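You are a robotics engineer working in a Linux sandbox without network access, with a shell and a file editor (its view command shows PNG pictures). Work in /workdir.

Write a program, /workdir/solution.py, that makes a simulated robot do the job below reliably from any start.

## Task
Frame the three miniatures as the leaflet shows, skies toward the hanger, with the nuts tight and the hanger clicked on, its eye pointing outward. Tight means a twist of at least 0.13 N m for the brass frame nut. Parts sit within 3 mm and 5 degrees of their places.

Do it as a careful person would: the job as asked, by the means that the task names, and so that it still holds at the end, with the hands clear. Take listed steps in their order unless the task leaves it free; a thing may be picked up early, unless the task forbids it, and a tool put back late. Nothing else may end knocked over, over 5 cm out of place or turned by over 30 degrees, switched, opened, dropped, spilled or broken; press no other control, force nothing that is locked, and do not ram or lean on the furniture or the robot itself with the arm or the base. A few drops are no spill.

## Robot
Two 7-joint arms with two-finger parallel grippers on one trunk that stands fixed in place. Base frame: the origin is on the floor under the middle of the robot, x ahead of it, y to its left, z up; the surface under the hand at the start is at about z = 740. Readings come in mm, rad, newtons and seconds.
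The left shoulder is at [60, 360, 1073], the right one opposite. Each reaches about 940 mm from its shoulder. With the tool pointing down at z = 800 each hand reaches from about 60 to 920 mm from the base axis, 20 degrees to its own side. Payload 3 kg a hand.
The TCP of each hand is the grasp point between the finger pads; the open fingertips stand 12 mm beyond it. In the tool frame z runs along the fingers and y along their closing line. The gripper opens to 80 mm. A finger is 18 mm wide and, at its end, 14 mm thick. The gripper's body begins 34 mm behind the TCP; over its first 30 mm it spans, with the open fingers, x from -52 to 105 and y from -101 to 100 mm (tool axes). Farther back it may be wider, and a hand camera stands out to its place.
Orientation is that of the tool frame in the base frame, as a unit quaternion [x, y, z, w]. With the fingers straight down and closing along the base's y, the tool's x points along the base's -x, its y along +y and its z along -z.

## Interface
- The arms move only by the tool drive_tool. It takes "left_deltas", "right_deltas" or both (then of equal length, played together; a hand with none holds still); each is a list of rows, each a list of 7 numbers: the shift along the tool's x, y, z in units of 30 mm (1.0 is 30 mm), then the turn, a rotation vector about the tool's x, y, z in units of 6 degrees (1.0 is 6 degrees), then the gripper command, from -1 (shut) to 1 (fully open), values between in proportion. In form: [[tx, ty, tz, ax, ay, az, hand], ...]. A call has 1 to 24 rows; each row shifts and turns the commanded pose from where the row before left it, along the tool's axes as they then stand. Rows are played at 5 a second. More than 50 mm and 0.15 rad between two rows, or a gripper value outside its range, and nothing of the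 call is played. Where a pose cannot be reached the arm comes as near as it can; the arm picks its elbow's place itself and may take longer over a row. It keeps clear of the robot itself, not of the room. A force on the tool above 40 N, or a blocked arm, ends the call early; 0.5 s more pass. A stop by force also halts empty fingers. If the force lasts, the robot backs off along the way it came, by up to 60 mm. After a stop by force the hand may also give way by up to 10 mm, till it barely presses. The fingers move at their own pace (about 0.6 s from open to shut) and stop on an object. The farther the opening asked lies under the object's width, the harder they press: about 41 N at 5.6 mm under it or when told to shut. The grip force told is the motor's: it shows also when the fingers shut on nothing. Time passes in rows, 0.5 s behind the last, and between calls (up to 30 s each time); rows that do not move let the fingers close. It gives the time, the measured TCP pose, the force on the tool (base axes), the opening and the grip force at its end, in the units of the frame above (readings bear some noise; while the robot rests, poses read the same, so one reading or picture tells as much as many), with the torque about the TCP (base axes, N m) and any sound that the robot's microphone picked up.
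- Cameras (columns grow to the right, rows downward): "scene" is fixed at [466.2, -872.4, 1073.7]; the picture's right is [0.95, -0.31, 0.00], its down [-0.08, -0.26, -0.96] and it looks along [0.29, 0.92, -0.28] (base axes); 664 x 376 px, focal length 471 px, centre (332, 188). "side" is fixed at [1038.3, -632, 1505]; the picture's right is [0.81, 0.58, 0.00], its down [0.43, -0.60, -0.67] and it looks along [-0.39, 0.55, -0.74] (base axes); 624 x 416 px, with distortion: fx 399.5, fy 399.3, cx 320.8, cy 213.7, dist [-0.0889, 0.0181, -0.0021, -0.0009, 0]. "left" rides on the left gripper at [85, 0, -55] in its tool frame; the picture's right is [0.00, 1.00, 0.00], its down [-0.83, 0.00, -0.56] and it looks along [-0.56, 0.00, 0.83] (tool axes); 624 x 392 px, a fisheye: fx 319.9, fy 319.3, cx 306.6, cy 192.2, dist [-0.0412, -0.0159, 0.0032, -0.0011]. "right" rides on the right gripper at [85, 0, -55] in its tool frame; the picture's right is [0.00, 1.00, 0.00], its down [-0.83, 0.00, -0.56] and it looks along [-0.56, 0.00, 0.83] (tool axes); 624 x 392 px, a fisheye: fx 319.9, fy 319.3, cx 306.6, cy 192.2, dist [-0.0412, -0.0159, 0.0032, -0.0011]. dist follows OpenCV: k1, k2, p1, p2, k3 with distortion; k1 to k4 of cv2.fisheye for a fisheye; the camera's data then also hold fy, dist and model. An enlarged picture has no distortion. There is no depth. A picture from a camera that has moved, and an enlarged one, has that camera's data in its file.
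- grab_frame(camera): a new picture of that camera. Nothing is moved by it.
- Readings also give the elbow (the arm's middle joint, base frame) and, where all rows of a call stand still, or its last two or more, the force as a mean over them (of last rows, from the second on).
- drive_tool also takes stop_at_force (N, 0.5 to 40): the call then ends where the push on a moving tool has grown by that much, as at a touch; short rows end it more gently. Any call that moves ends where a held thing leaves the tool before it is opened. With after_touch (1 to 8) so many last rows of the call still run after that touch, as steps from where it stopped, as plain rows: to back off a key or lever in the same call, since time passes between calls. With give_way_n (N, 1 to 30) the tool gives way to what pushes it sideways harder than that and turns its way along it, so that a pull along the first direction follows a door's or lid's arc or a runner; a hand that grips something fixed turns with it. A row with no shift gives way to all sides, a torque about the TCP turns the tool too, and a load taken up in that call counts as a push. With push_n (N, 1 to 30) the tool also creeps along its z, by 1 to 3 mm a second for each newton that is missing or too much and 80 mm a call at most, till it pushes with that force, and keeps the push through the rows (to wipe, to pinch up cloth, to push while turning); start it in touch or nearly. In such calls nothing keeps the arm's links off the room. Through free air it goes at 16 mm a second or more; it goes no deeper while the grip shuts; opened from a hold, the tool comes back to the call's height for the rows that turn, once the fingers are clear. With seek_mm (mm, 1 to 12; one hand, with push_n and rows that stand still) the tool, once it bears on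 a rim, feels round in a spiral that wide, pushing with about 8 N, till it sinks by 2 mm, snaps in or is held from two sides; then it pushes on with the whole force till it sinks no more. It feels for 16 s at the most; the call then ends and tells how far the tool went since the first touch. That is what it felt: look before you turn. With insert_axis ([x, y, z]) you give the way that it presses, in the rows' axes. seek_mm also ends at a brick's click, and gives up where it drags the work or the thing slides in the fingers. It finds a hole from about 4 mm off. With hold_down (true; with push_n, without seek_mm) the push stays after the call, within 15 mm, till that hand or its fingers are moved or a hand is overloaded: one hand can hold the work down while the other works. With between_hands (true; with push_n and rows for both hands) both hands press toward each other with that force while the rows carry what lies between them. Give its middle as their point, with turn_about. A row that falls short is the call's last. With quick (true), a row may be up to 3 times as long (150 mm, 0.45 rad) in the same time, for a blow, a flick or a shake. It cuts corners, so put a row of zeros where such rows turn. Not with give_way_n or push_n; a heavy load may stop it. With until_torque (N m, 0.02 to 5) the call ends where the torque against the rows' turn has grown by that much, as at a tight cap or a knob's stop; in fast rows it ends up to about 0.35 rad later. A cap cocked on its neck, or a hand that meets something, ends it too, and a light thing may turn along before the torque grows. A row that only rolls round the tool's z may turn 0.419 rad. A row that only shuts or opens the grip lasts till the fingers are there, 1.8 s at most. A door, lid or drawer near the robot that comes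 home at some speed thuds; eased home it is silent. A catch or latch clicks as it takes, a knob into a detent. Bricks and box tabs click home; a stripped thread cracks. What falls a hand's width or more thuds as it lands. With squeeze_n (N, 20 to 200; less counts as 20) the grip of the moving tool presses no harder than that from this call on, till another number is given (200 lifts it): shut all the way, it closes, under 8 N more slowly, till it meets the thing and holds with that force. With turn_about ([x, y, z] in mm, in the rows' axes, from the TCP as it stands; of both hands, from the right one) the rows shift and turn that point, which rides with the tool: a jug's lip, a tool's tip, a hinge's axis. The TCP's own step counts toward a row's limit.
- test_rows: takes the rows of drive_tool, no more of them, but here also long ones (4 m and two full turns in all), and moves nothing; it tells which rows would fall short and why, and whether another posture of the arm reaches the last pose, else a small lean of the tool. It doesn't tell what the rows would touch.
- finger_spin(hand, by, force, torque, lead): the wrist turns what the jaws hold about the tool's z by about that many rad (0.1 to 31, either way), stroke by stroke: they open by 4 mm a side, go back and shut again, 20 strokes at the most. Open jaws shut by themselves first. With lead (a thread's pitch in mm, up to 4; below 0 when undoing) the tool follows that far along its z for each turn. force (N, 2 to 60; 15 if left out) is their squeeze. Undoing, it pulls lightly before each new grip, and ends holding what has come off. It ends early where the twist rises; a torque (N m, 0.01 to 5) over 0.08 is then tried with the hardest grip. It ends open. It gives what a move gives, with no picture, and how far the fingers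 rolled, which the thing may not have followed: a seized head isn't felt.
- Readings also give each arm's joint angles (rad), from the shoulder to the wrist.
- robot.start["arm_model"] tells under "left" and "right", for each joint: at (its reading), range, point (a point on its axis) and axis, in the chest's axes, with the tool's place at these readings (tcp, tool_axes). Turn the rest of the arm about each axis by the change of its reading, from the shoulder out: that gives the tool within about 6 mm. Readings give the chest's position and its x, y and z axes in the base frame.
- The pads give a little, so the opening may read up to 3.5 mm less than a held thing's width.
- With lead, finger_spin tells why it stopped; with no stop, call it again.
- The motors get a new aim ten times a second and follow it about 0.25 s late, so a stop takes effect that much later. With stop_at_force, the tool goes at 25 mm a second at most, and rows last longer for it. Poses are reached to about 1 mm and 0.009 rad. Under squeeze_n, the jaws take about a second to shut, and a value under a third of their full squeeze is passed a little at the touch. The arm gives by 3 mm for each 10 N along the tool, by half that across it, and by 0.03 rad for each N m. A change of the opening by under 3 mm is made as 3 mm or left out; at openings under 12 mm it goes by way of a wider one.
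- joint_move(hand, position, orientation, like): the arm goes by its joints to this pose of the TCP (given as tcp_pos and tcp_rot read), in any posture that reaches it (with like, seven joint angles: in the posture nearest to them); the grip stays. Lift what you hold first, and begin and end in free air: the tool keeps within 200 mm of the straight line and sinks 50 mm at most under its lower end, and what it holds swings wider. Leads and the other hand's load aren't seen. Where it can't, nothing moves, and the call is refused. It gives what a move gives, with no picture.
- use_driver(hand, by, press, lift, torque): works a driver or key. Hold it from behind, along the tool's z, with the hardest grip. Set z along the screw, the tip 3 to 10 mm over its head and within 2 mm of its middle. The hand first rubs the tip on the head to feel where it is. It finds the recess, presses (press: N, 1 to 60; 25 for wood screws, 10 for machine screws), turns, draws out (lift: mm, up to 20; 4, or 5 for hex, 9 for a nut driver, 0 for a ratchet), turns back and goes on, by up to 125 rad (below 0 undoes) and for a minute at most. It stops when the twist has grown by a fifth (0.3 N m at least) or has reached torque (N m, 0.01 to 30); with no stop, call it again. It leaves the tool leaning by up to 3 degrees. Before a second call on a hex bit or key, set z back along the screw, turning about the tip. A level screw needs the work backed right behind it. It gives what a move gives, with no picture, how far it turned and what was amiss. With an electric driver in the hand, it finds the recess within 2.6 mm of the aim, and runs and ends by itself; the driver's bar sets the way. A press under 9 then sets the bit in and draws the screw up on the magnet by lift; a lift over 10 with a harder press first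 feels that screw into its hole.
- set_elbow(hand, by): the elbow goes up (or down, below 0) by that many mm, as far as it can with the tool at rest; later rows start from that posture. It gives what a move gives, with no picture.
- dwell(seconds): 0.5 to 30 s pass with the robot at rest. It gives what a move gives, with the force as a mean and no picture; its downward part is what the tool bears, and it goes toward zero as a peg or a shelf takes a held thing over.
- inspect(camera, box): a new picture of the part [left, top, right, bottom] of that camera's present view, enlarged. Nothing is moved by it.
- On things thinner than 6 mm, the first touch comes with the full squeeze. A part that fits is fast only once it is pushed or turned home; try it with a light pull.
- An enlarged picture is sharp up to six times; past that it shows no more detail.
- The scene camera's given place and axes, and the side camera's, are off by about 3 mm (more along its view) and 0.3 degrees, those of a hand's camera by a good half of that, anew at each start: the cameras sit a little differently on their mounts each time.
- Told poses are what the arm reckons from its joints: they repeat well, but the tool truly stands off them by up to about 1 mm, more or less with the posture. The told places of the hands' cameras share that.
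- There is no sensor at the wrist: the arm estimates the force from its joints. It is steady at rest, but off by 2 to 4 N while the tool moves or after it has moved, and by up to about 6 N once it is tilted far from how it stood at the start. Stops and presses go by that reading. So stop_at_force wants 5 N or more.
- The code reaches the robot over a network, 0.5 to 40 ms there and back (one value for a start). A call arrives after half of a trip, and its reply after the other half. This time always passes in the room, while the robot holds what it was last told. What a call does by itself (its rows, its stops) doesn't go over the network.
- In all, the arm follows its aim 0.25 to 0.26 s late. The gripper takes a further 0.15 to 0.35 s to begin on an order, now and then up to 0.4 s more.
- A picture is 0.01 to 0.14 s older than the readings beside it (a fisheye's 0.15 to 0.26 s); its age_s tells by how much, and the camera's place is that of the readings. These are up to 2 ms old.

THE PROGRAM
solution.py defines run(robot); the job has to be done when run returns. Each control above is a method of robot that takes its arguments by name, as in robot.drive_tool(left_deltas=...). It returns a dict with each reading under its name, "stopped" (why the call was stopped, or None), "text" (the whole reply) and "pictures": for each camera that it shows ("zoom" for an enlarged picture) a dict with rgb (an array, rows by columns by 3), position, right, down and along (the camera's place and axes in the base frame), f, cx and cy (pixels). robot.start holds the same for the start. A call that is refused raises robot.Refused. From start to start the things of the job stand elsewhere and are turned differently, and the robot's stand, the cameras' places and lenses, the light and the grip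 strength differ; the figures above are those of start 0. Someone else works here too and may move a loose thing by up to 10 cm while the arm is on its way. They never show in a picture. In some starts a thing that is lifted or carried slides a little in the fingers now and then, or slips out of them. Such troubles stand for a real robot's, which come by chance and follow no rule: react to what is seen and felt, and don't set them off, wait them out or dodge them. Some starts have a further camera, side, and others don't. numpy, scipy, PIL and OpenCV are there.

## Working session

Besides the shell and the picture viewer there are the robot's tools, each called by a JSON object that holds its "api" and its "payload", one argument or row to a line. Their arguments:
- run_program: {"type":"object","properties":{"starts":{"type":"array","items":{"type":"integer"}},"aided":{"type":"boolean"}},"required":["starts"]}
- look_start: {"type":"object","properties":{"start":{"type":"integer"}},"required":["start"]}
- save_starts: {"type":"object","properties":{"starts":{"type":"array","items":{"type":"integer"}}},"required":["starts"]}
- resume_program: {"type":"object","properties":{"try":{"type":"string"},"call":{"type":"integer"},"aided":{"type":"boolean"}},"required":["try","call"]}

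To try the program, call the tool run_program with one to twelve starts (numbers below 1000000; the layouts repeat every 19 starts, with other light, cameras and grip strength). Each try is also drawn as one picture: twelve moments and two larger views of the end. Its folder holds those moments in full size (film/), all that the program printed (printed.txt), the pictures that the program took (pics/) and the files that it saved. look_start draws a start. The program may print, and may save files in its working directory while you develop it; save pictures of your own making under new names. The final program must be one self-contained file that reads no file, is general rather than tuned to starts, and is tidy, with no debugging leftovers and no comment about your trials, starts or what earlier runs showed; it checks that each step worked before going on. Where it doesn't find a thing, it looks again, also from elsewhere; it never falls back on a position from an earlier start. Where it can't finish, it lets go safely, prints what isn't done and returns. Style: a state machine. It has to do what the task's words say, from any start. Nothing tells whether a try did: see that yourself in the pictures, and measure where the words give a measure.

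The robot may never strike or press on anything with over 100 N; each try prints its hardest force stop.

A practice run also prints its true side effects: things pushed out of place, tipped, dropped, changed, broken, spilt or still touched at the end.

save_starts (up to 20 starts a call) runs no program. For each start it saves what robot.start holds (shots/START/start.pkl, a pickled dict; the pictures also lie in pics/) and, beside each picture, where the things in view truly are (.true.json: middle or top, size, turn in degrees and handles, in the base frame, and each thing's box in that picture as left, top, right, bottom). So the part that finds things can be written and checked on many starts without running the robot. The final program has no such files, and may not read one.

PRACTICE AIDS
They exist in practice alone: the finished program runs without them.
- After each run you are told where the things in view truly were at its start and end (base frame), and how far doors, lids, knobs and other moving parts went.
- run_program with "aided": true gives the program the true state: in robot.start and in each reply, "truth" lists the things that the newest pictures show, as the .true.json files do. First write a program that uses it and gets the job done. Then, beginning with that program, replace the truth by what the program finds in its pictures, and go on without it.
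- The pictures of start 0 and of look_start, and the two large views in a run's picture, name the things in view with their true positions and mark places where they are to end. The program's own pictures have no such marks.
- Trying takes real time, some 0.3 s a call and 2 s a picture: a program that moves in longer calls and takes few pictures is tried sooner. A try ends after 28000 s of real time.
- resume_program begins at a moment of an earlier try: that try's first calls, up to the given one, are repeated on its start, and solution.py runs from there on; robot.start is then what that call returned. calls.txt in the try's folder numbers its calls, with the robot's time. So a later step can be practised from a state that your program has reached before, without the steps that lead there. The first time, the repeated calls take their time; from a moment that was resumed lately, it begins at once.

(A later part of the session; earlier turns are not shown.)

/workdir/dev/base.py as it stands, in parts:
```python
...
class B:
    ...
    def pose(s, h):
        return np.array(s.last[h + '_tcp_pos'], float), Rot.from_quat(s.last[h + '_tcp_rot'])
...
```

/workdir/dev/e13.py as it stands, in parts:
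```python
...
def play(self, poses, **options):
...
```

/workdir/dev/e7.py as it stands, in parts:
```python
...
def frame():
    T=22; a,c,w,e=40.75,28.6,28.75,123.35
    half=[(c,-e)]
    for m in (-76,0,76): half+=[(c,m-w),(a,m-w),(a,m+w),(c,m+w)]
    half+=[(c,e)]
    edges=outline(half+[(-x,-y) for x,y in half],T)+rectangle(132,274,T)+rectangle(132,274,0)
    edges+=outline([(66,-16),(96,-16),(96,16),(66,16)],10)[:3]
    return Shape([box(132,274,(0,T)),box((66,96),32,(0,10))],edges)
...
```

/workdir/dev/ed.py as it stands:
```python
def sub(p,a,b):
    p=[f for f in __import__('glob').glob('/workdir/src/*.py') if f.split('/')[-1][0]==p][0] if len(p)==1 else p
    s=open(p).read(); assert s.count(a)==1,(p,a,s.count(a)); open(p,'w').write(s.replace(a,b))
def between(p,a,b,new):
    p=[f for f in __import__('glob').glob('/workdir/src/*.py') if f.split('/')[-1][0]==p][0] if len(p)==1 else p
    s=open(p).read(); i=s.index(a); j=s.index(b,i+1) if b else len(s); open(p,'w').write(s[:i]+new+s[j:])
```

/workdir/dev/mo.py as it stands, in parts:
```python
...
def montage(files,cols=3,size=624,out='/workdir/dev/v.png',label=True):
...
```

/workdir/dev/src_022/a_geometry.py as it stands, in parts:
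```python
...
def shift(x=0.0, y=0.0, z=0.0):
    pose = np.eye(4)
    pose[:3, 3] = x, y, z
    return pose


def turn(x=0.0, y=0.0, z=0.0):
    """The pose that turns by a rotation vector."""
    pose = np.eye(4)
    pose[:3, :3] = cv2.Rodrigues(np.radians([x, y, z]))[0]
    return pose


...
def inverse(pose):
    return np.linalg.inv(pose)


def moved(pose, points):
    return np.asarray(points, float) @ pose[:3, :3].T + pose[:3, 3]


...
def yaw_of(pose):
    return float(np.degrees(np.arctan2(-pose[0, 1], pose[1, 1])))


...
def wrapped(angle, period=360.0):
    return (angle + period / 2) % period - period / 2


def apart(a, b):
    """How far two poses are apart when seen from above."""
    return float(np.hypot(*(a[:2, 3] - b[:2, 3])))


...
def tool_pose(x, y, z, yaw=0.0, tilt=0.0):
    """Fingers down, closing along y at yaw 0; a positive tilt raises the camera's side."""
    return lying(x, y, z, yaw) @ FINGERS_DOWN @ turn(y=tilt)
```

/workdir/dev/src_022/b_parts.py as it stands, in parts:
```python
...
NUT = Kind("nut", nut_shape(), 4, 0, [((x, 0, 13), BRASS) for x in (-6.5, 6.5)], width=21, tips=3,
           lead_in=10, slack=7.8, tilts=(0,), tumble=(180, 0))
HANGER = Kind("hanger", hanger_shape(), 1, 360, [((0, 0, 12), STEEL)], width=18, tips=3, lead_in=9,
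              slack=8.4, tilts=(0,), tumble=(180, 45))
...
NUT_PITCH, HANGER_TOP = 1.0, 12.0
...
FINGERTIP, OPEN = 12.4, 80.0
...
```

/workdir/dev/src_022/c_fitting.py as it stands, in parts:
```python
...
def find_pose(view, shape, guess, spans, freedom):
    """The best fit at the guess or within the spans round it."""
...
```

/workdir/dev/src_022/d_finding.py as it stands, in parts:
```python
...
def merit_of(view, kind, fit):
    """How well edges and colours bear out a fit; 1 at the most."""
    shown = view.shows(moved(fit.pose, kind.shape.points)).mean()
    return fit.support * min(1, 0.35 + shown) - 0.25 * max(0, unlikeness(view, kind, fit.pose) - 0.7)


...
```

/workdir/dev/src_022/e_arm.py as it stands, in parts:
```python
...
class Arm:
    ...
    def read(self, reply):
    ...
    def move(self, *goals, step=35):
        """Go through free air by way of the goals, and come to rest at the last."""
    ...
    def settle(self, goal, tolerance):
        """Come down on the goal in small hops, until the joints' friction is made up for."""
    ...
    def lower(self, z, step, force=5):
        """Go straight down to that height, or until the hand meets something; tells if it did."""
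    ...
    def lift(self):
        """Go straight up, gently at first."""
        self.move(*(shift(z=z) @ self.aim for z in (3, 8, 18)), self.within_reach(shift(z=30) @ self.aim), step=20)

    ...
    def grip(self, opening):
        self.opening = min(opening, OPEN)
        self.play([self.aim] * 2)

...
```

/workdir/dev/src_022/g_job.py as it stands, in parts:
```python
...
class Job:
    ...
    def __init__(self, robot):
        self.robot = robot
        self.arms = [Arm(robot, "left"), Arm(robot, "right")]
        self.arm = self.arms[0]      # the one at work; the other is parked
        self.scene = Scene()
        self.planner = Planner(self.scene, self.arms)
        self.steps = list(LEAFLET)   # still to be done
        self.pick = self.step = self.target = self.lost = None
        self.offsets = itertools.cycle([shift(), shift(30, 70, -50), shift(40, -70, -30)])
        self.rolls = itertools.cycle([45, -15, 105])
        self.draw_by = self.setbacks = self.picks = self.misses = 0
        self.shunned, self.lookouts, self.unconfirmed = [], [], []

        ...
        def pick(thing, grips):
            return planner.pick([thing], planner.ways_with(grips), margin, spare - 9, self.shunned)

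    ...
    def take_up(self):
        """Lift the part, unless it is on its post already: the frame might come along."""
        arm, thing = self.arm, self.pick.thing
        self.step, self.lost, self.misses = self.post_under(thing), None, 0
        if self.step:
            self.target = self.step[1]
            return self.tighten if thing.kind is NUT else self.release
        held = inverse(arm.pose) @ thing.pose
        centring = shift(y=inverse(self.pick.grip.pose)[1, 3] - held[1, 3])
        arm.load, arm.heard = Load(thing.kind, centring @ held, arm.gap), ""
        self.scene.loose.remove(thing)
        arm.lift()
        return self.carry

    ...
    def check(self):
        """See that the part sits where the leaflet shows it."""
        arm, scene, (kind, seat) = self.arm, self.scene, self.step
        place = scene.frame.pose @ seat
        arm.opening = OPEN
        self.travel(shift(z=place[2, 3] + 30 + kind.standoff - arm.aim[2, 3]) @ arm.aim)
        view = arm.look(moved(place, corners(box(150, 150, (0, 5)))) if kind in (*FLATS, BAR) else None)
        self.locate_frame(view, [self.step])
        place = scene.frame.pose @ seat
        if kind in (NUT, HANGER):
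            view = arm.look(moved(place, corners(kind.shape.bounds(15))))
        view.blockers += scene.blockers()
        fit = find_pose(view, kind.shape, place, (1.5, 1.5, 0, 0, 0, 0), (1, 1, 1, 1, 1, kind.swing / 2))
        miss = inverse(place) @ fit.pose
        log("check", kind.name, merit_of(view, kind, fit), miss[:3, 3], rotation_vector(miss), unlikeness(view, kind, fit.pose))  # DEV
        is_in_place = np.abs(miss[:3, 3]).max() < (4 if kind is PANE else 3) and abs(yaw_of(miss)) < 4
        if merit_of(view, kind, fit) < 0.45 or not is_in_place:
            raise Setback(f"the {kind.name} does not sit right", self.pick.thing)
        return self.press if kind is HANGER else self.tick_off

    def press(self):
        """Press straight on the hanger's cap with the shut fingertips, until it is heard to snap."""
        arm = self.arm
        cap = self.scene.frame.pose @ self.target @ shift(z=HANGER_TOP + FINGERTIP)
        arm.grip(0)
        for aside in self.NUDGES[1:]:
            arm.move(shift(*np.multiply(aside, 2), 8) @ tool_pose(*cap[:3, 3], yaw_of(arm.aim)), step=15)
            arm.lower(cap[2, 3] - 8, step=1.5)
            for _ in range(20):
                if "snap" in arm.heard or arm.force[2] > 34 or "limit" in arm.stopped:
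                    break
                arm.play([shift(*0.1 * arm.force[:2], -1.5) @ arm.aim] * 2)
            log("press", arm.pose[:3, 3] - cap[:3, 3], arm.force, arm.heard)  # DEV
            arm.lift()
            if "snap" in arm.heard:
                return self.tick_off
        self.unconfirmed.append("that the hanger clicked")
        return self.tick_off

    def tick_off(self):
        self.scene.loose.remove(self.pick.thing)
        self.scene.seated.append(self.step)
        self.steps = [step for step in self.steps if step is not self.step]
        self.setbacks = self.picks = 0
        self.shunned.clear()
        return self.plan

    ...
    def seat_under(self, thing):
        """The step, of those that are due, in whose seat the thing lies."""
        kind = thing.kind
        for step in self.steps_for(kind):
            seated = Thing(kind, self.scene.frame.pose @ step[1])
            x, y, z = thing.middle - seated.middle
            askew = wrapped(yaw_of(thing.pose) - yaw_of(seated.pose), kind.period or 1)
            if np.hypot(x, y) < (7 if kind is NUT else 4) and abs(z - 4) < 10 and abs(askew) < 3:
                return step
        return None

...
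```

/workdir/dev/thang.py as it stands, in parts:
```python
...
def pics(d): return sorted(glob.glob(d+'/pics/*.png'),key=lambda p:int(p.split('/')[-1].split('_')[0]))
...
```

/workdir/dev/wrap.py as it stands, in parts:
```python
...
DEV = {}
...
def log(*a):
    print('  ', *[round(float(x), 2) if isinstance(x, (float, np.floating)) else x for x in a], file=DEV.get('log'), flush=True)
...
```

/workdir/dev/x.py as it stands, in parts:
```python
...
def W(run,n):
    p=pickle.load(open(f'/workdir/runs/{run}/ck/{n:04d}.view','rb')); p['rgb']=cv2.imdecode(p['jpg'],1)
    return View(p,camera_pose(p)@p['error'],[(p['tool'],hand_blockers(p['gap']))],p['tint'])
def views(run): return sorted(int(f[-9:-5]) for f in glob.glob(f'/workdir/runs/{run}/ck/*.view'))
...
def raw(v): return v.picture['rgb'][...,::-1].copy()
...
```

View /workdir/dev/v.png

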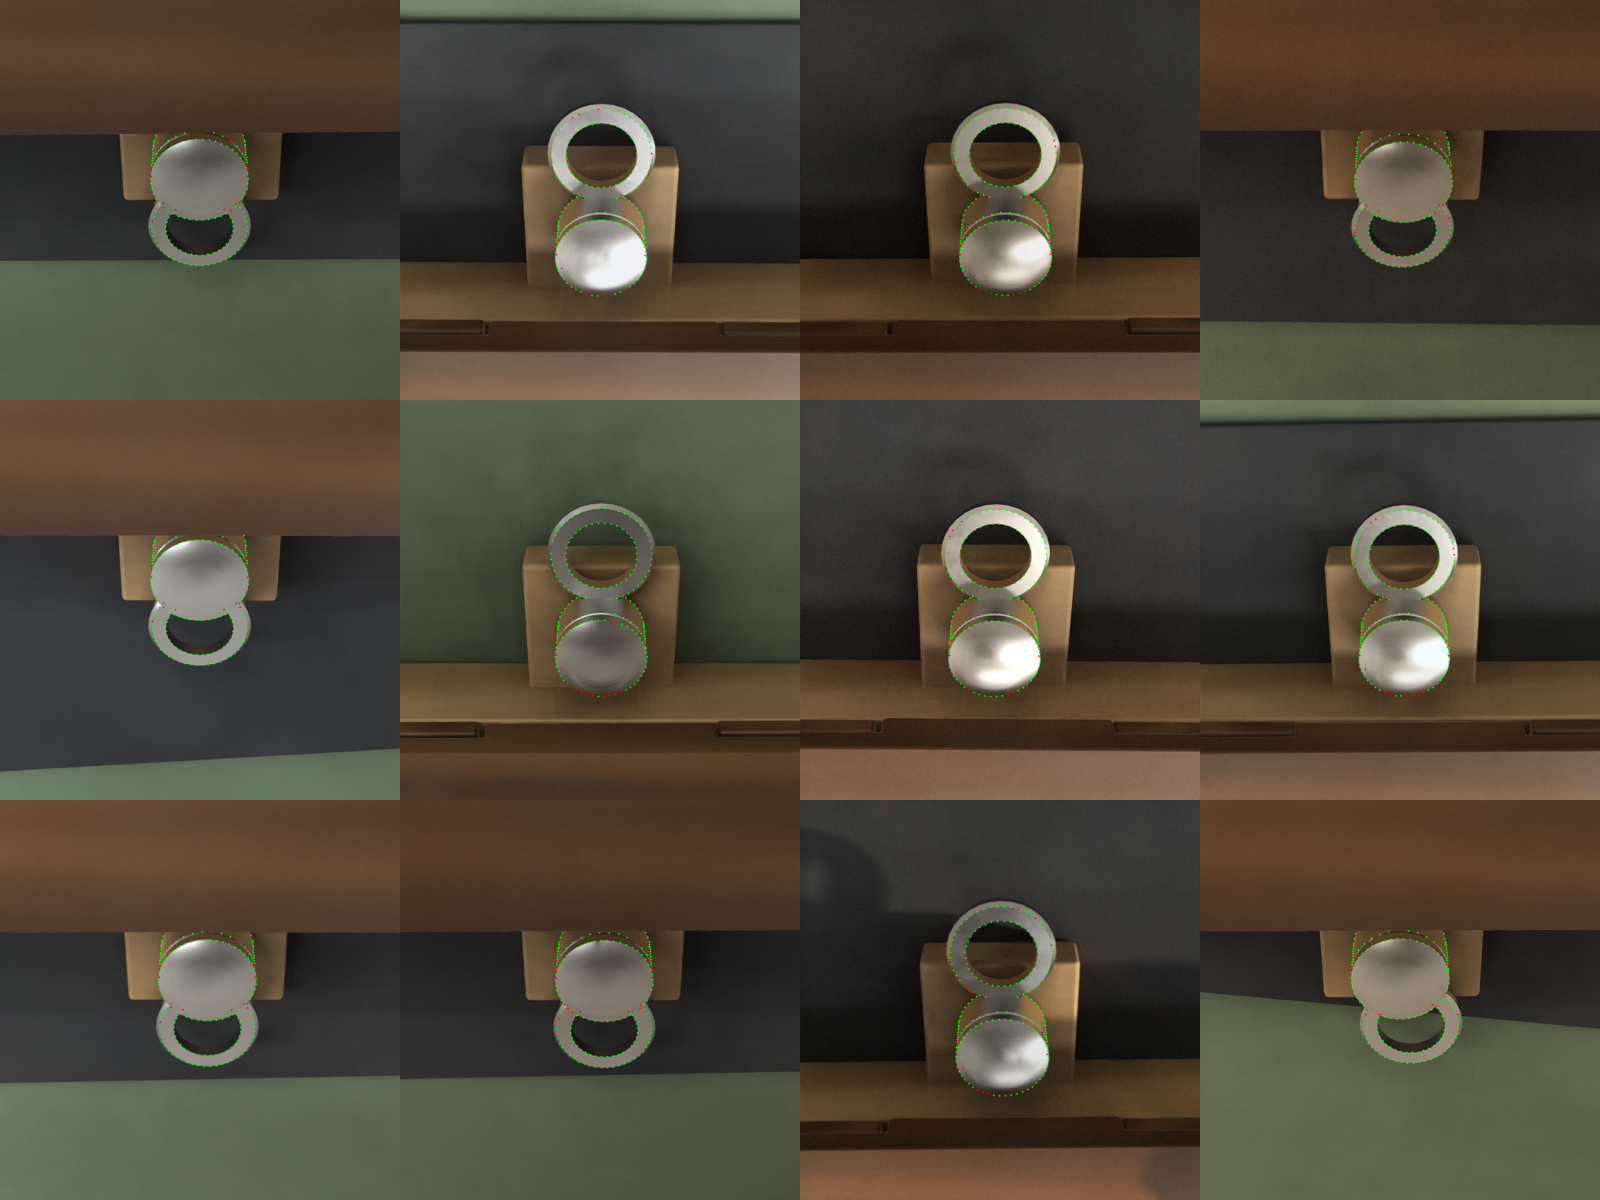

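```bash
cd /workdir; cat > /tmp/t.py <<'EOF'
__name__='x'
exec(open('dev/thang.py').read())
r='021_start18'
ims=[raw(W(r,n)) for n in views(r)[-5:]]; del ims[1]; del ims[2]
P=[p for p in pics('runs/022_start105') if 'zoom' in p][-9:]; print(P)
ims+=[cv2.imread(p) for p in P]
montage([cv2.resize(i,(400,400)) for i in ims],4,400)
EOF
OMP_NUM_THREADS=1 python3 -W ignore /tmp/t.py
```

```text
['runs/022_start105/pics/665_zoom.png', 'runs/022_start105/pics/667_zoom.png', 'runs/022_start105/pics/679_zoom.png', 'runs/022_start105/pics/689_zoom.png', 'runs/022_start105/pics/692_zoom.png', 'runs/022_start105/pics/693_zoom.png', 'runs/022_start105/pics/696_zoom.png', 'runs/022_start105/pics/705_zoom.png', 'runs/022_start105/pics/713_zoom.png']
```

View /workdir/dev/v.png

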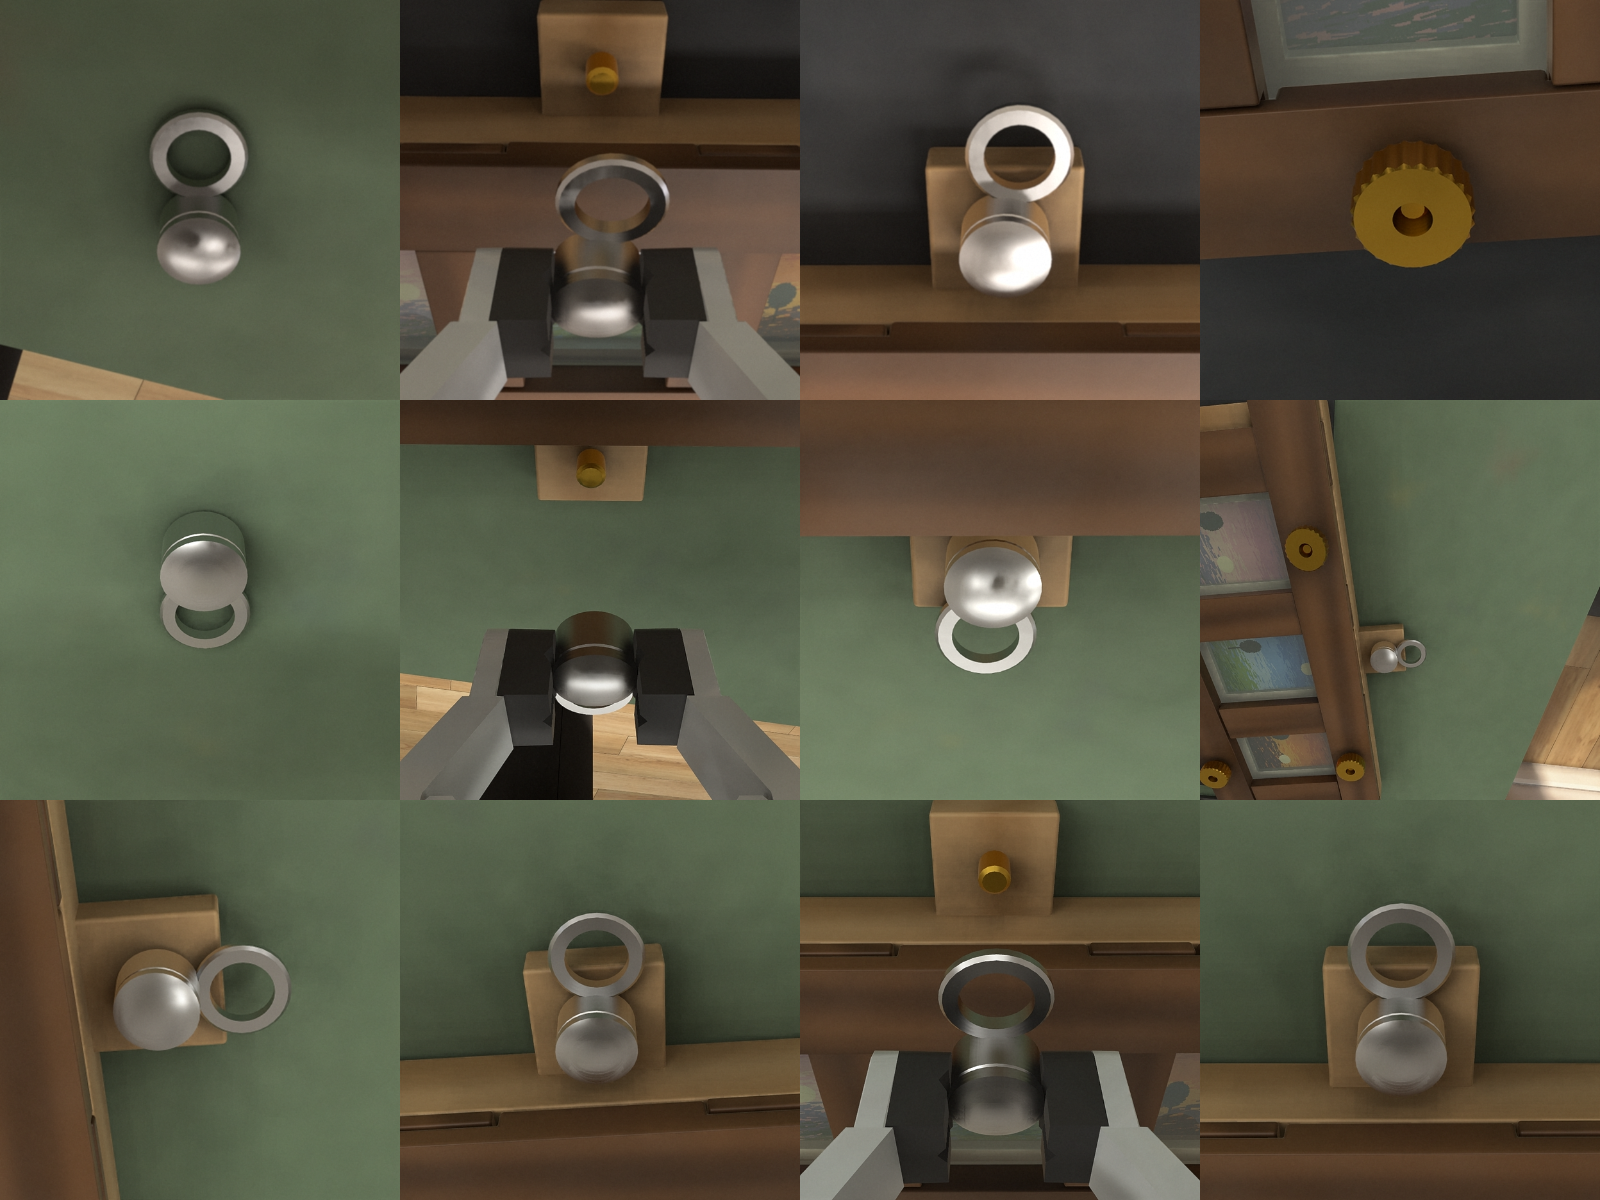

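```bash
cd /workdir; cat > /tmp/e5.py <<'EOF'
exec(open('dev/ed.py').read())
sub('g','''        fit = find_pose(view, kind.shape, place, (1.5, 1.5, 0, 0, 0, 0), (1, 1, 1, 1, 1, kind.swing / 2))
''','''        swivel, enough = (30, 0.68) if kind is HANGER else (0, 0.45)  # nothing keeps the hanger from turning
        fit = find_pose(view, kind.shape, place, (1.5, 1.5, 0, 0, 0, swivel), (1, 1, 1, 1, 1, kind.swing / 2))
''')
sub('g','''and abs(yaw_of(miss)) < 4
        if merit_of(view, kind, fit) < 0.45 or not is_in_place:
''','''and abs(yaw_of(miss)) < 4 + swivel
        if merit_of(view, kind, fit) < enough or not is_in_place:
''')
sub('g','''        return self.press if kind is HANGER else self.tick_off
''','''        self.pick.thing.pose = fit.pose
        return self.straighten if kind is HANGER else self.tick_off

    def straighten(self):
        """Turn the hanger on its peg, unless its eye points outward already."""
        arm, hanger, outward = self.arm, self.pick.thing.pose, yaw_of(self.scene.frame.pose)
        askew = wrapped(yaw_of(hanger) - outward)
        if abs(askew) < 2.5 or self.turns >= 6:
            if self.is_pressed and abs(askew) > 4.5:
                self.unconfirmed.append("that the hanger's eye points outward")
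            return self.tick_off if self.is_pressed else self.press
        self.turns += 1
        square = yaw_of(arm.aim) - wrapped(yaw_of(arm.aim) - outward, 180)
        tool = tool_pose(*moved(hanger, (0, 0, HANGER.tips + 1.5 + FINGERTIP)), square + askew / 2)
        arm.grip(HANGER.width + 8)
        arm.settle(shift(z=14) @ tool, 0.5)
        arm.lower(tool[2, 3], step=3, force=7)
        arm.grip(0)
        arm.move(arm.aim @ turn(z=askew))
        return self.release
''')
between('g','''    def press(self):''','''    def tick_off(self):''','''    def press(self):
        """Press straight on the hanger's cap with the shut fingertips, until it is heard to snap."""
        arm, self.is_pressed = self.arm, True
        cap = self.scene.frame.pose @ self.target @ shift(z=HANGER_TOP + FINGERTIP)
        arm.grip(0)
        for aside in self.NUDGES[1:]:
            arm.move(shift(*np.multiply(aside, 2), 8) @ tool_pose(*cap[:3, 3], yaw_of(arm.aim)), step=15)
            arm.lower(cap[2, 3] - 8, step=1.5)
            for _ in range(20):
                if "snap" in arm.heard or arm.force[2] > 34 or "limit" in arm.stopped:
                    break
                arm.play([shift(*0.1 * arm.force[:2], -1.5) @ arm.aim] * 2)
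            log("press", arm.pose[:3, 3] - cap[:3, 3], arm.force, arm.heard)  # DEV
            arm.lift()
            if "snap" in arm.heard:
                return self.check
        self.unconfirmed.append("that the hanger clicked")
        return self.check

''')
sub('g','''        self.draw_by = self.setbacks = self.picks = self.misses = 0
''','''        self.draw_by = self.setbacks = self.picks = self.misses = self.turns = 0
        self.is_pressed = False      # the hanger, which then stays on its peg
''')
sub('g','''            if np.hypot(x, y) < (7 if kind is NUT else 4) and abs(z - 4) < 10 and abs(askew) < 3:
                return step
''','''            is_seated = np.hypot(x, y) < (7 if kind is NUT else 4) and abs(z - 4) < 10 and abs(askew) < 3
            if is_seated or (self.is_pressed and apart(thing.pose, seated.pose) < 7):
                return step
''')
sub('g','''        held = inverse(arm.pose) @ thing.pose
''','''        held, self.is_pressed = inverse(arm.pose) @ thing.pose, False
''')
EOF
python3 /tmp/e5.py; grep -n "def tick_off" src/g_job.py; cat dev/e13.py
cat > dev/e15.py <<'EOF'
# hanger only, with a turn injected before and after the press
import random
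_st = {'n': 0, 'after': 0}
def hook(job, state):
    if state.__name__ == 'plan' and len(job.steps) > 1:
        job.steps = job.steps[-1:]
        random.seed(int(job.scene.frame.pose[0, 3] * 100))
    if state.__name__ == 'insert' and not _st['n']:
        _st['n'] = random.choice([-1, 1]) * random.uniform(5, 22); log('INJECT turn', _st['n'])
        job.target = job.target @ turn(z=_st['n'])
    if state.__name__ == 'straighten' and job.is_pressed and not _st['after']:
        _st['after'] = 1; log('INJECT after'); job.pick.thing.pose = job.pick.thing.pose @ turn(z=6)
EOF
dev/build.sh dev/e15.py
```

```text
384:    def tick_off(self):
_play = Arm.play
def play(self, poses, **options):
    if 'rng' not in DEV:
        DEV['rng'] = np.random.default_rng(int(abs(self.robot.start['left_tcp_pos'][0] * 10 + self.robot.start['right_tcp_pos'][1] * 1000)) + SEED)
    rng = DEV['rng']
    if not self.load or options or rng.random() > len(poses) * RATE.get(self.load.kind.name, RATE['']) or DEV.get('dropped') == DEV['seated']:
        return _play(self, poses, **options)
    DEV['dropped'] = DEV['seated']
    j = int(rng.integers(0, len(poses)))
    while j > 16: _play(self, poses[:8]); poses = poses[8:]; j -= 8
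    rows = []; poses = (poses + poses[-1:] * 3)[:j + 4]
    for n, pose in enumerate(poses):
        step, self.aim = inverse(self.aim) @ pose, pose
        rows.append(np.r_[step[:3, 3] / 30, rotation_vector(step) / 6, -1 if n < j else min(1, 2 * (self.load.gap + 5) / OPEN - 1)].tolist())
    log('INJECT', self.load.kind.name)
    self.read(self.robot.drive_tool(**{f'{self.name}_deltas': rows}))
    return _play(self, [self.aim] * 2)
Arm.play = play
def hook(job, state): DEV['seated'] = len(job.scene.seated)
SEED, RATE = 1, {'': 0.0055, 'hanger': 0.006, 'nut': 0.003, 'bar': 0.003, 'rail': 0.004, 'pane': 0.005}
2157 solution.py
```

{"api": "run_program", "payload": {
  "starts": [1,5,9,10,13,16,18,3],
  "aided": true
}}

```text
start 1: the program ran to its end; ended at 170 s after 83 calls; force stops 0; side effects: none; picture: runs/023_start1/film.png
truly, at the start (base frame, mm): frame back middle [617.0, 174.0, 763.0], turned 107.0 degrees; pink dawn miniature middle [515.0, 460.0, 754.0], turned -90.0 degrees; cream spacer middle [400.0, 560.0, 754.0], turned -91.0 degrees; clear pane middle [628.0, 540.0, 753.0], turned -92.0 degrees; blue noon miniature middle [516.0, 384.0, 754.0], turned -95.0 degrees; cream spacer middle [403.0, 460.0, 754.0], turned -90.0 degrees; clear pane middle [627.0, 460.0, 753.0], turned -90.0 degrees; orange dusk miniature middle [515.0, 549.0, 754.0], turned -93.0 degrees; cream spacer middle [406.0, 370.0, 754.0], turned -90.0 degrees; clear pane middle [628.0, 374.0, 753.0], turned -94.0 degrees; short frame bar middle [534.0, -52.0, 748.0], turned -97.0 degrees; short frame bar middle [576.0, -131.0, 748.0], turned 108.0 degrees; short frame bar middle [595.0, -211.0, 748.0], turned 83.0 degrees; short frame bar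 middle [407.0, -328.0, 748.0], turned -98.0 degrees; long frame rail middle [367.0, 65.0, 745.0], turned -79.0 degrees; long frame rail middle [451.0, 140.0, 745.0], turned -90.0 degrees
truly, at the end (base frame, mm): frame back middle [617.0, 174.0, 763.0], turned 107.0 degrees; pink dawn miniature middle [515.0, 460.0, 754.0], turned -90.0 degrees; cream spacer middle [400.0, 560.0, 754.0], turned -91.0 degrees; clear pane middle [628.0, 540.0, 753.0], turned -92.0 degrees; blue noon miniature middle [516.0, 384.0, 754.0], turned -95.0 degrees; cream spacer middle [403.0, 460.0, 754.0], turned -90.0 degrees; clear pane middle [627.0, 460.0, 753.0], turned -90.0 degrees; orange dusk miniature middle [515.0, 549.0, 754.0], turned -93.0 degrees; cream spacer middle [406.0, 370.0, 754.0], turned -90.0 degrees; clear pane middle [628.0, 374.0, 753.0], turned -94.0 degrees; short frame bar middle [534.0, -52.0, 748.0], turned -97.0 degrees; short frame bar middle [576.0, -131.0, 748.0], turned 108.0 degrees; short frame bar middle [595.0, -211.0, 748.0], turned 83.0 degrees; short frame bar middle [407.0, -328.0, 748.0], turned -98.0 degrees; long frame rail middle [367.0, 65.0, 745.0], turned -79.0 degrees; long frame rail middle [451.0, 140.0, 745.0], turned -90.0 degrees
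The miniatures are framed, the nuts are tight and the hanger is on.

start 5: the program ran to its end; ended at 185 s after 104 calls; force stops 0; side effects: none; picture: runs/023_start5/film.png
truly, at the start (base frame, mm): frame back middle [690.0, 100.0, 763.0], turned -90.0 degrees; pink dawn miniature middle [615.0, 410.0, 754.0], turned -90.0 degrees; cream spacer middle [504.0, 484.0, 754.0], turned -93.0 degrees; clear pane middle [727.0, 490.0, 753.0], turned -90.0 degrees; blue noon miniature middle [615.0, 322.0, 754.0], turned -90.0 degrees; cream spacer middle [503.0, 410.0, 754.0], turned -90.0 degrees; clear pane middle [727.0, 410.0, 753.0], turned -90.0 degrees; orange dusk miniature middle [615.0, 498.0, 754.0], turned -90.0 degrees; cream spacer middle [498.0, 331.0, 754.0], turned -91.0 degrees; clear pane middle [726.0, 322.0, 753.0], turned -90.0 degrees; short frame bar middle [704.0, -116.0, 748.0], turned -74.0 degrees; short frame bar middle [799.0, -239.0, 748.0], turned -97.0 degrees; short frame bar middle [580.0, -206.0, 748.0], turned 3.0 degrees; short frame bar middle [608.0, -350.0, 748.0], turned 75.0 degrees; long frame rail middle [487.0, 82.0, 745.0], turned -87.0 degrees; long frame rail middle [540.0, 95.0, 745.0], turned -90.0 degrees
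truly, at the end (base frame, mm): frame back middle [690.0, 100.0, 763.0], turned -90.0 degrees; pink dawn miniature middle [615.0, 410.0, 754.0], turned -90.0 degrees; cream spacer middle [504.0, 484.0, 754.0], turned -93.0 degrees; clear pane middle [727.0, 490.0, 753.0], turned -90.0 degrees; blue noon miniature middle [615.0, 322.0, 754.0], turned -90.0 degrees; cream spacer middle [503.0, 410.0, 754.0], turned -90.0 degrees; clear pane middle [727.0, 410.0, 753.0], turned -90.0 degrees; orange dusk miniature middle [615.0, 498.0, 754.0], turned -90.0 degrees; cream spacer middle [498.0, 331.0, 754.0], turned -91.0 degrees; clear pane middle [726.0, 322.0, 753.0], turned -90.0 degrees; short frame bar middle [704.0, -116.0, 748.0], turned -74.0 degrees; short frame bar middle [799.0, -239.0, 748.0], turned -97.0 degrees; short frame bar middle [580.0, -206.0, 748.0], turned 3.0 degrees; short frame bar middle [608.0, -350.0, 748.0], turned 75.0 degrees; long frame rail middle [487.0, 82.0, 745.0], turned -87.0 degrees; long frame rail middle [540.0, 95.0, 745.0], turned -90.0 degrees
The miniatures are framed, the nuts are tight and the hanger is on.

start 9: the program ran to its end; ended at 250 s after 137 calls; force stops 0; side effects: none; picture: runs/023_start9/film.png
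truly, at the start (base frame, mm): frame back middle [789.0, 80.0, 763.0], turned -96.0 degrees; pink dawn miniature middle [661.0, 355.0, 754.0], turned -90.0 degrees; cream spacer middle [553.0, 448.0, 754.0], turned -90.0 degrees; clear pane middle [776.0, 463.0, 753.0], turned -90.0 degrees; blue noon miniature middle [664.0, 279.0, 754.0], turned -86.0 degrees; cream spacer middle [557.0, 360.0, 754.0], turned -88.0 degrees; clear pane middle [775.0, 374.0, 753.0], turned -89.0 degrees; orange dusk miniature middle [668.0, 457.0, 754.0], turned -89.0 degrees; cream spacer middle [553.0, 272.0, 754.0], turned -90.0 degrees; clear pane middle [777.0, 272.0, 753.0], turned -90.0 degrees; short frame bar middle [837.0, -127.0, 748.0], turned 111.0 degrees; short frame bar middle [718.0, -170.0, 748.0], turned 6.0 degrees; short frame bar middle [702.0, -318.0, 748.0], turned -84.0 degrees; short frame bar middle [706.0, -446.0, 748.0], turned -60.0 degrees; long frame rail middle [511.0, 37.0, 745.0], turned -87.0 degrees; long frame rail middle [580.0, 71.0, 745.0], turned -84.0 degrees
truly, at the end (base frame, mm): frame back middle [706.0, 80.0, 763.0], turned -95.0 degrees; pink dawn miniature middle [661.0, 355.0, 754.0], turned -90.0 degrees; cream spacer middle [553.0, 448.0, 754.0], turned -90.0 degrees; clear pane middle [776.0, 463.0, 753.0], turned -90.0 degrees; blue noon miniature middle [664.0, 279.0, 754.0], turned -86.0 degrees; cream spacer middle [557.0, 360.0, 754.0], turned -88.0 degrees; clear pane middle [775.0, 374.0, 753.0], turned -89.0 degrees; orange dusk miniature middle [668.0, 457.0, 754.0], turned -89.0 degrees; cream spacer middle [553.0, 272.0, 754.0], turned -90.0 degrees; clear pane middle [777.0, 272.0, 753.0], turned -90.0 degrees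; short frame bar middle [837.0, -127.0, 748.0], turned 111.0 degrees; short frame bar middle [718.0, -170.0, 748.0], turned 6.0 degrees; short frame bar middle [702.0, -318.0, 748.0], turned -84.0 degrees; short frame bar middle [706.0, -446.0, 748.0], turned -60.0 degrees; long frame rail middle [510.0, 36.0, 745.0], turned -86.0 degrees; long frame rail middle [558.0, 64.0, 745.0], turned -84.0 degrees
The miniatures are framed, the nuts are tight and the hanger is on.

start 10: the program ran to its end; ended at 213 s after 130 calls; force stops 0; side effects: none; picture: runs/023_start10/film.png
truly, at the start (base frame, mm): frame back middle [754.0, 68.0, 763.0], turned 102.0 degrees; pink dawn miniature middle [661.0, 357.0, 754.0], turned -88.0 degrees; cream spacer middle [557.0, 437.0, 754.0], turned -88.0 degrees; clear pane middle [776.0, 436.0, 753.0], turned -93.0 degrees; blue noon miniature middle [665.0, 275.0, 754.0], turned -84.0 degrees; cream spacer middle [553.0, 360.0, 754.0], turned -90.0 degrees; clear pane middle [777.0, 349.0, 753.0], turned -96.0 degrees; orange dusk miniature middle [665.0, 437.0, 754.0], turned -97.0 degrees; cream spacer middle [553.0, 272.0, 754.0], turned -90.0 degrees; clear pane middle [777.0, 272.0, 753.0], turned -90.0 degrees; short frame bar middle [787.0, -167.0, 748.0], turned 73.0 degrees; short frame bar middle [738.0, -234.0, 748.0], turned -87.0 degrees; short frame bar middle [759.0, -282.0, 748.0], turned -90.0 degrees; short frame bar middle [762.0, -395.0, 748.0], turned -147.0 degrees; long frame rail middle [528.0, 55.0, 745.0], turned -90.0 degrees; long frame rail middle [593.0, 54.0, 745.0], turned -91.0 degrees
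truly, at the end (base frame, mm): frame back middle [755.0, 67.0, 763.0], turned 102.0 degrees; pink dawn miniature middle [661.0, 357.0, 754.0], turned -88.0 degrees; cream spacer middle [557.0, 437.0, 754.0], turned -88.0 degrees; clear pane middle [776.0, 436.0, 753.0], turned -93.0 degrees; blue noon miniature middle [665.0, 275.0, 754.0], turned -84.0 degrees; cream spacer middle [553.0, 360.0, 754.0], turned -90.0 degrees; clear pane middle [777.0, 349.0, 753.0], turned -96.0 degrees; orange dusk miniature middle [665.0, 437.0, 754.0], turned -97.0 degrees; cream spacer middle [553.0, 272.0, 754.0], turned -90.0 degrees; clear pane middle [777.0, 272.0, 753.0], turned -90.0 degrees; short frame bar middle [787.0, -167.0, 748.0], turned 73.0 degrees; short frame bar middle [738.0, -234.0, 748.0], turned -87.0 degrees; short frame bar middle [759.0, -282.0, 748.0], turned -90.0 degrees; short frame bar middle [762.0, -395.0, 748.0], turned -147.0 degrees; long frame rail middle [528.0, 55.0, 745.0], turned -90.0 degrees; long frame rail middle [593.0, 54.0, 745.0], turned -91.0 degrees
Could not confirm that the hanger's eye points outward

start 13: the program ran to its end; ended at 2783 s after 358 calls; force stops 0; side effects: none; picture: runs/023_start13/film.png
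truly, at the start (base frame, mm): frame back middle [640.0, 200.0, 763.0], turned -90.0 degrees; pink dawn miniature middle [565.0, 510.0, 754.0], turned -90.0 degrees; cream spacer middle [453.0, 598.0, 754.0], turned -90.0 degrees; clear pane middle [677.0, 598.0, 753.0], turned -90.0 degrees; blue noon miniature middle [565.0, 422.0, 754.0], turned -90.0 degrees; cream spacer middle [455.0, 511.0, 754.0], turned -89.0 degrees; clear pane middle [677.0, 517.0, 753.0], turned -87.0 degrees; orange dusk miniature middle [565.0, 598.0, 754.0], turned -90.0 degrees; cream spacer middle [453.0, 422.0, 754.0], turned -90.0 degrees; clear pane middle [681.0, 443.0, 753.0], turned -91.0 degrees; short frame bar middle [479.0, -14.0, 748.0], turned 70.0 degrees; short frame bar middle [603.0, -77.0, 748.0], turned -90.0 degrees; short frame bar middle [619.0, -161.0, 748.0], turned -85.0 degrees; short frame bar middle [775.0, 38.0, 748.0], turned -12.0 degrees; long frame rail middle [413.0, 190.0, 745.0], turned -86.0 degrees; long frame rail middle [491.0, 220.0, 745.0], turned -93.0 degrees
truly, at the end (base frame, mm): frame back middle [640.0, 200.0, 763.0], turned -90.0 degrees; pink dawn miniature middle [565.0, 510.0, 754.0], turned -90.0 degrees; cream spacer middle [453.0, 598.0, 754.0], turned -90.0 degrees; clear pane middle [677.0, 598.0, 753.0], turned -90.0 degrees; blue noon miniature middle [565.0, 422.0, 754.0], turned -90.0 degrees; cream spacer middle [455.0, 511.0, 754.0], turned -89.0 degrees; clear pane middle [677.0, 517.0, 753.0], turned -87.0 degrees; orange dusk miniature middle [565.0, 598.0, 754.0], turned -90.0 degrees; cream spacer middle [453.0, 422.0, 754.0], turned -90.0 degrees; clear pane middle [681.0, 443.0, 753.0], turned -91.0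 degrees; short frame bar middle [479.0, -14.0, 748.0], turned 70.0 degrees; short frame bar middle [603.0, -77.0, 748.0], turned -90.0 degrees; short frame bar middle [619.0, -161.0, 748.0], turned -85.0 degrees; short frame bar middle [775.0, 38.0, 748.0], turned -12.0 degrees; long frame rail middle [413.0, 190.0, 745.0], turned -86.0 degrees; long frame rail middle [491.0, 220.0, 745.0], turned -93.0 degrees
Setback: the hanger slipped out of the fingers.
Setback: the hanger is not where it was seen.
Setback: the fingers landed on something beside the hanger.
Setback: the hanger is not where it was seen.
Setback: the hanger is not where it was seen.
Setback: the hanger is not where it was seen.
Setback: the work makes no headway.
Setback: the hanger is not where it was seen.
Setback: the hanger is not where it was seen.
Setback: the hanger is not where it was seen.
Setback: no hand can get at the hanger.
Setback: the hanger is not where it was seen.
Setback: the hanger is not where it was seen.
Setback: the hanger is not where it was seen.
Not done: hanger

start 16: the program ran to its end; ended at 151 s after 86 calls; force stops 0; side effects: none; picture: runs/023_start16/film.png
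truly, at the start (base frame, mm): frame back middle [608.0, 91.0, 763.0], turned -84.0 degrees; pink dawn miniature middle [515.0, 410.0, 754.0], turned -90.0 degrees; cream spacer middle [401.0, 504.0, 754.0], turned -86.0 degrees; clear pane middle [630.0, 494.0, 753.0], turned -89.0 degrees; blue noon miniature middle [516.0, 312.0, 754.0], turned -94.0 degrees; cream spacer middle [402.0, 424.0, 754.0], turned -96.0 degrees; clear pane middle [632.0, 411.0, 753.0], turned -90.0 degrees; orange dusk miniature middle [515.0, 498.0, 754.0], turned -90.0 degrees; cream spacer middle [403.0, 322.0, 754.0], turned -90.0 degrees; clear pane middle [627.0, 321.0, 753.0], turned -91.0 degrees; short frame bar middle [623.0, -177.0, 748.0], turned -140.0 degrees; short frame bar middle [363.0, -214.0, 748.0], turned -13.0 degrees; short frame bar middle [437.0, -288.0, 748.0], turned 171.0 degrees; short frame bar middle [702.0, -279.0, 748.0], turned 102.0 degrees; long frame rail middle [391.0, 119.0, 745.0], turned -92.0 degrees; long frame rail middle [448.0, 96.0, 745.0], turned -90.0 degrees
truly, at the end (base frame, mm): frame back middle [609.0, 91.0, 763.0], turned -84.0 degrees; pink dawn miniature middle [515.0, 410.0, 754.0], turned -90.0 degrees; cream spacer middle [401.0, 504.0, 754.0], turned -86.0 degrees; clear pane middle [630.0, 494.0, 753.0], turned -89.0 degrees; blue noon miniature middle [516.0, 312.0, 754.0], turned -94.0 degrees; cream spacer middle [402.0, 424.0, 754.0], turned -96.0 degrees; clear pane middle [632.0, 411.0, 753.0], turned -90.0 degrees; orange dusk miniature middle [515.0, 498.0, 754.0], turned -90.0 degrees; cream spacer middle [403.0, 322.0, 754.0], turned -90.0 degrees; clear pane middle [627.0, 321.0, 753.0], turned -91.0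 degrees; short frame bar middle [623.0, -177.0, 748.0], turned -140.0 degrees; short frame bar middle [363.0, -214.0, 748.0], turned -13.0 degrees; short frame bar middle [437.0, -288.0, 748.0], turned 171.0 degrees; short frame bar middle [702.0, -279.0, 748.0], turned 102.0 degrees; long frame rail middle [391.0, 119.0, 745.0], turned -92.0 degrees; long frame rail middle [448.0, 96.0, 745.0], turned -90.0 degrees
The miniatures are framed, the nuts are tight and the hanger is on.

start 18: the program ran to its end; ended at 357 s after 202 calls; force stops 0; side effects: none; picture: runs/023_start18/film.png
truly, at the start (base frame, mm): frame back middle [740.0, 50.0, 763.0], turned -90.0 degrees; pink dawn miniature middle [665.0, 352.0, 754.0], turned -83.0 degrees; cream spacer middle [553.0, 448.0, 754.0], turned -90.0 degrees; clear pane middle [777.0, 448.0, 753.0], turned -90.0 degrees; blue noon miniature middle [665.0, 272.0, 754.0], turned -90.0 degrees; cream spacer middle [551.0, 374.0, 754.0], turned -88.0 degrees; clear pane middle [777.0, 360.0, 753.0], turned -90.0 degrees; orange dusk miniature middle [665.0, 448.0, 754.0], turned -90.0 degrees; cream spacer middle [556.0, 273.0, 754.0], turned -86.0 degrees; clear pane middle [777.0, 272.0, 753.0], turned -90.0 degrees; short frame bar middle [594.0, -359.0, 748.0], turned 118.0 degrees; short frame bar middle [806.0, -160.0, 748.0], turned 87.0 degrees; short frame bar middle [770.0, -461.0, 748.0], turned 176.0 degrees; short frame bar middle [853.0, -321.0, 748.0], turned -10.0 degrees; long frame rail middle [537.0, -153.0, 745.0], turned -88.0 degrees; long frame rail middle [593.0, 64.0, 745.0], turned -89.0 degrees
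truly, at the end (base frame, mm): frame back middle [698.0, 51.0, 763.0], turned -88.0 degrees; pink dawn miniature middle [665.0, 352.0, 754.0], turned -83.0 degrees; cream spacer middle [553.0, 448.0, 754.0], turned -90.0 degrees; clear pane middle [777.0, 448.0, 753.0], turned -90.0 degrees; blue noon miniature middle [665.0, 272.0, 754.0], turned -90.0 degrees; cream spacer middle [551.0, 374.0, 754.0], turned -88.0 degrees; clear pane middle [777.0, 360.0, 753.0], turned -90.0 degrees; orange dusk miniature middle [665.0, 448.0, 754.0], turned -90.0 degrees; cream spacer middle [556.0, 273.0, 754.0], turned -86.0 degrees; clear pane middle [777.0, 272.0, 753.0], turned -90.0 degrees; short frame bar middle [594.0, -359.0, 748.0], turned 118.0 degrees; short frame bar middle [806.0, -160.0, 748.0], turned 87.0 degrees; short frame bar middle [770.0, -461.0, 748.0], turned 176.0 degrees; short frame bar middle [853.0, -321.0, 748.0], turned -10.0 degrees; long frame rail middle [537.0, -153.0, 745.0], turned -88.0 degrees; long frame rail middle [571.0, 77.0, 745.0], turned -89.0 degrees
Setback: the hanger slipped out of the fingers.
Could not confirm that the hanger's eye points outward

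start 3: the program ran to its end; ended at 156 s after 84 calls; force stops 0; side effects: none; picture: runs/023_start3/film.png
truly, at the start (base frame, mm): frame back middle [740.0, 150.0, 763.0], turned -90.0 degrees; pink dawn miniature middle [665.0, 460.0, 754.0], turned -90.0 degrees; cream spacer middle [551.0, 556.0, 754.0], turned -93.0 degrees; clear pane middle [777.0, 548.0, 753.0], turned -90.0 degrees; blue noon miniature middle [667.0, 368.0, 754.0], turned -92.0 degrees; cream spacer middle [555.0, 451.0, 754.0], turned -94.0 degrees; clear pane middle [777.0, 462.0, 753.0], turned -86.0 degrees; orange dusk miniature middle [665.0, 548.0, 754.0], turned -90.0 degrees; cream spacer middle [553.0, 372.0, 754.0], turned -90.0 degrees; clear pane middle [779.0, 366.0, 753.0], turned -93.0 degrees; short frame bar middle [621.0, -95.0, 748.0], turned 22.0 degrees; short frame bar middle [718.0, -173.0, 748.0], turned -154.0 degrees; short frame bar middle [636.0, -309.0, 748.0], turned 12.0 degrees; short frame bar middle [850.0, -159.0, 748.0], turned -67.0 degrees; long frame rail middle [537.0, 136.0, 745.0], turned -89.0 degrees; long frame rail middle [590.0, 145.0, 745.0], turned -90.0 degrees
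truly, at the end (base frame, mm): frame back middle [740.0, 150.0, 763.0], turned -90.0 degrees; pink dawn miniature middle [665.0, 460.0, 754.0], turned -90.0 degrees; cream spacer middle [551.0, 556.0, 754.0], turned -93.0 degrees; clear pane middle [777.0, 548.0, 753.0], turned -90.0 degrees; blue noon miniature middle [667.0, 368.0, 754.0], turned -92.0 degrees; cream spacer middle [555.0, 451.0, 754.0], turned -94.0 degrees; clear pane middle [777.0, 462.0, 753.0], turned -86.0 degrees; orange dusk miniature middle [665.0, 548.0, 754.0], turned -90.0 degrees; cream spacer middle [553.0, 372.0, 754.0], turned -90.0 degrees; clear pane middle [779.0, 366.0, 753.0], turned -93.0 degrees; short frame bar middle [621.0, -95.0, 748.0], turned 22.0 degrees; short frame bar middle [718.0, -173.0, 748.0], turned -154.0 degrees; short frame bar middle [636.0, -309.0, 748.0], turned 12.0 degrees; short frame bar middle [850.0, -159.0, 748.0], turned -67.0 degrees; long frame rail middle [537.0, 136.0, 745.0], turned -89.0 degrees; long frame rail middle [590.0, 145.0, 745.0], turned -90.0 degrees
The miniatures are framed, the nuts are tight and the hanger is on.
```

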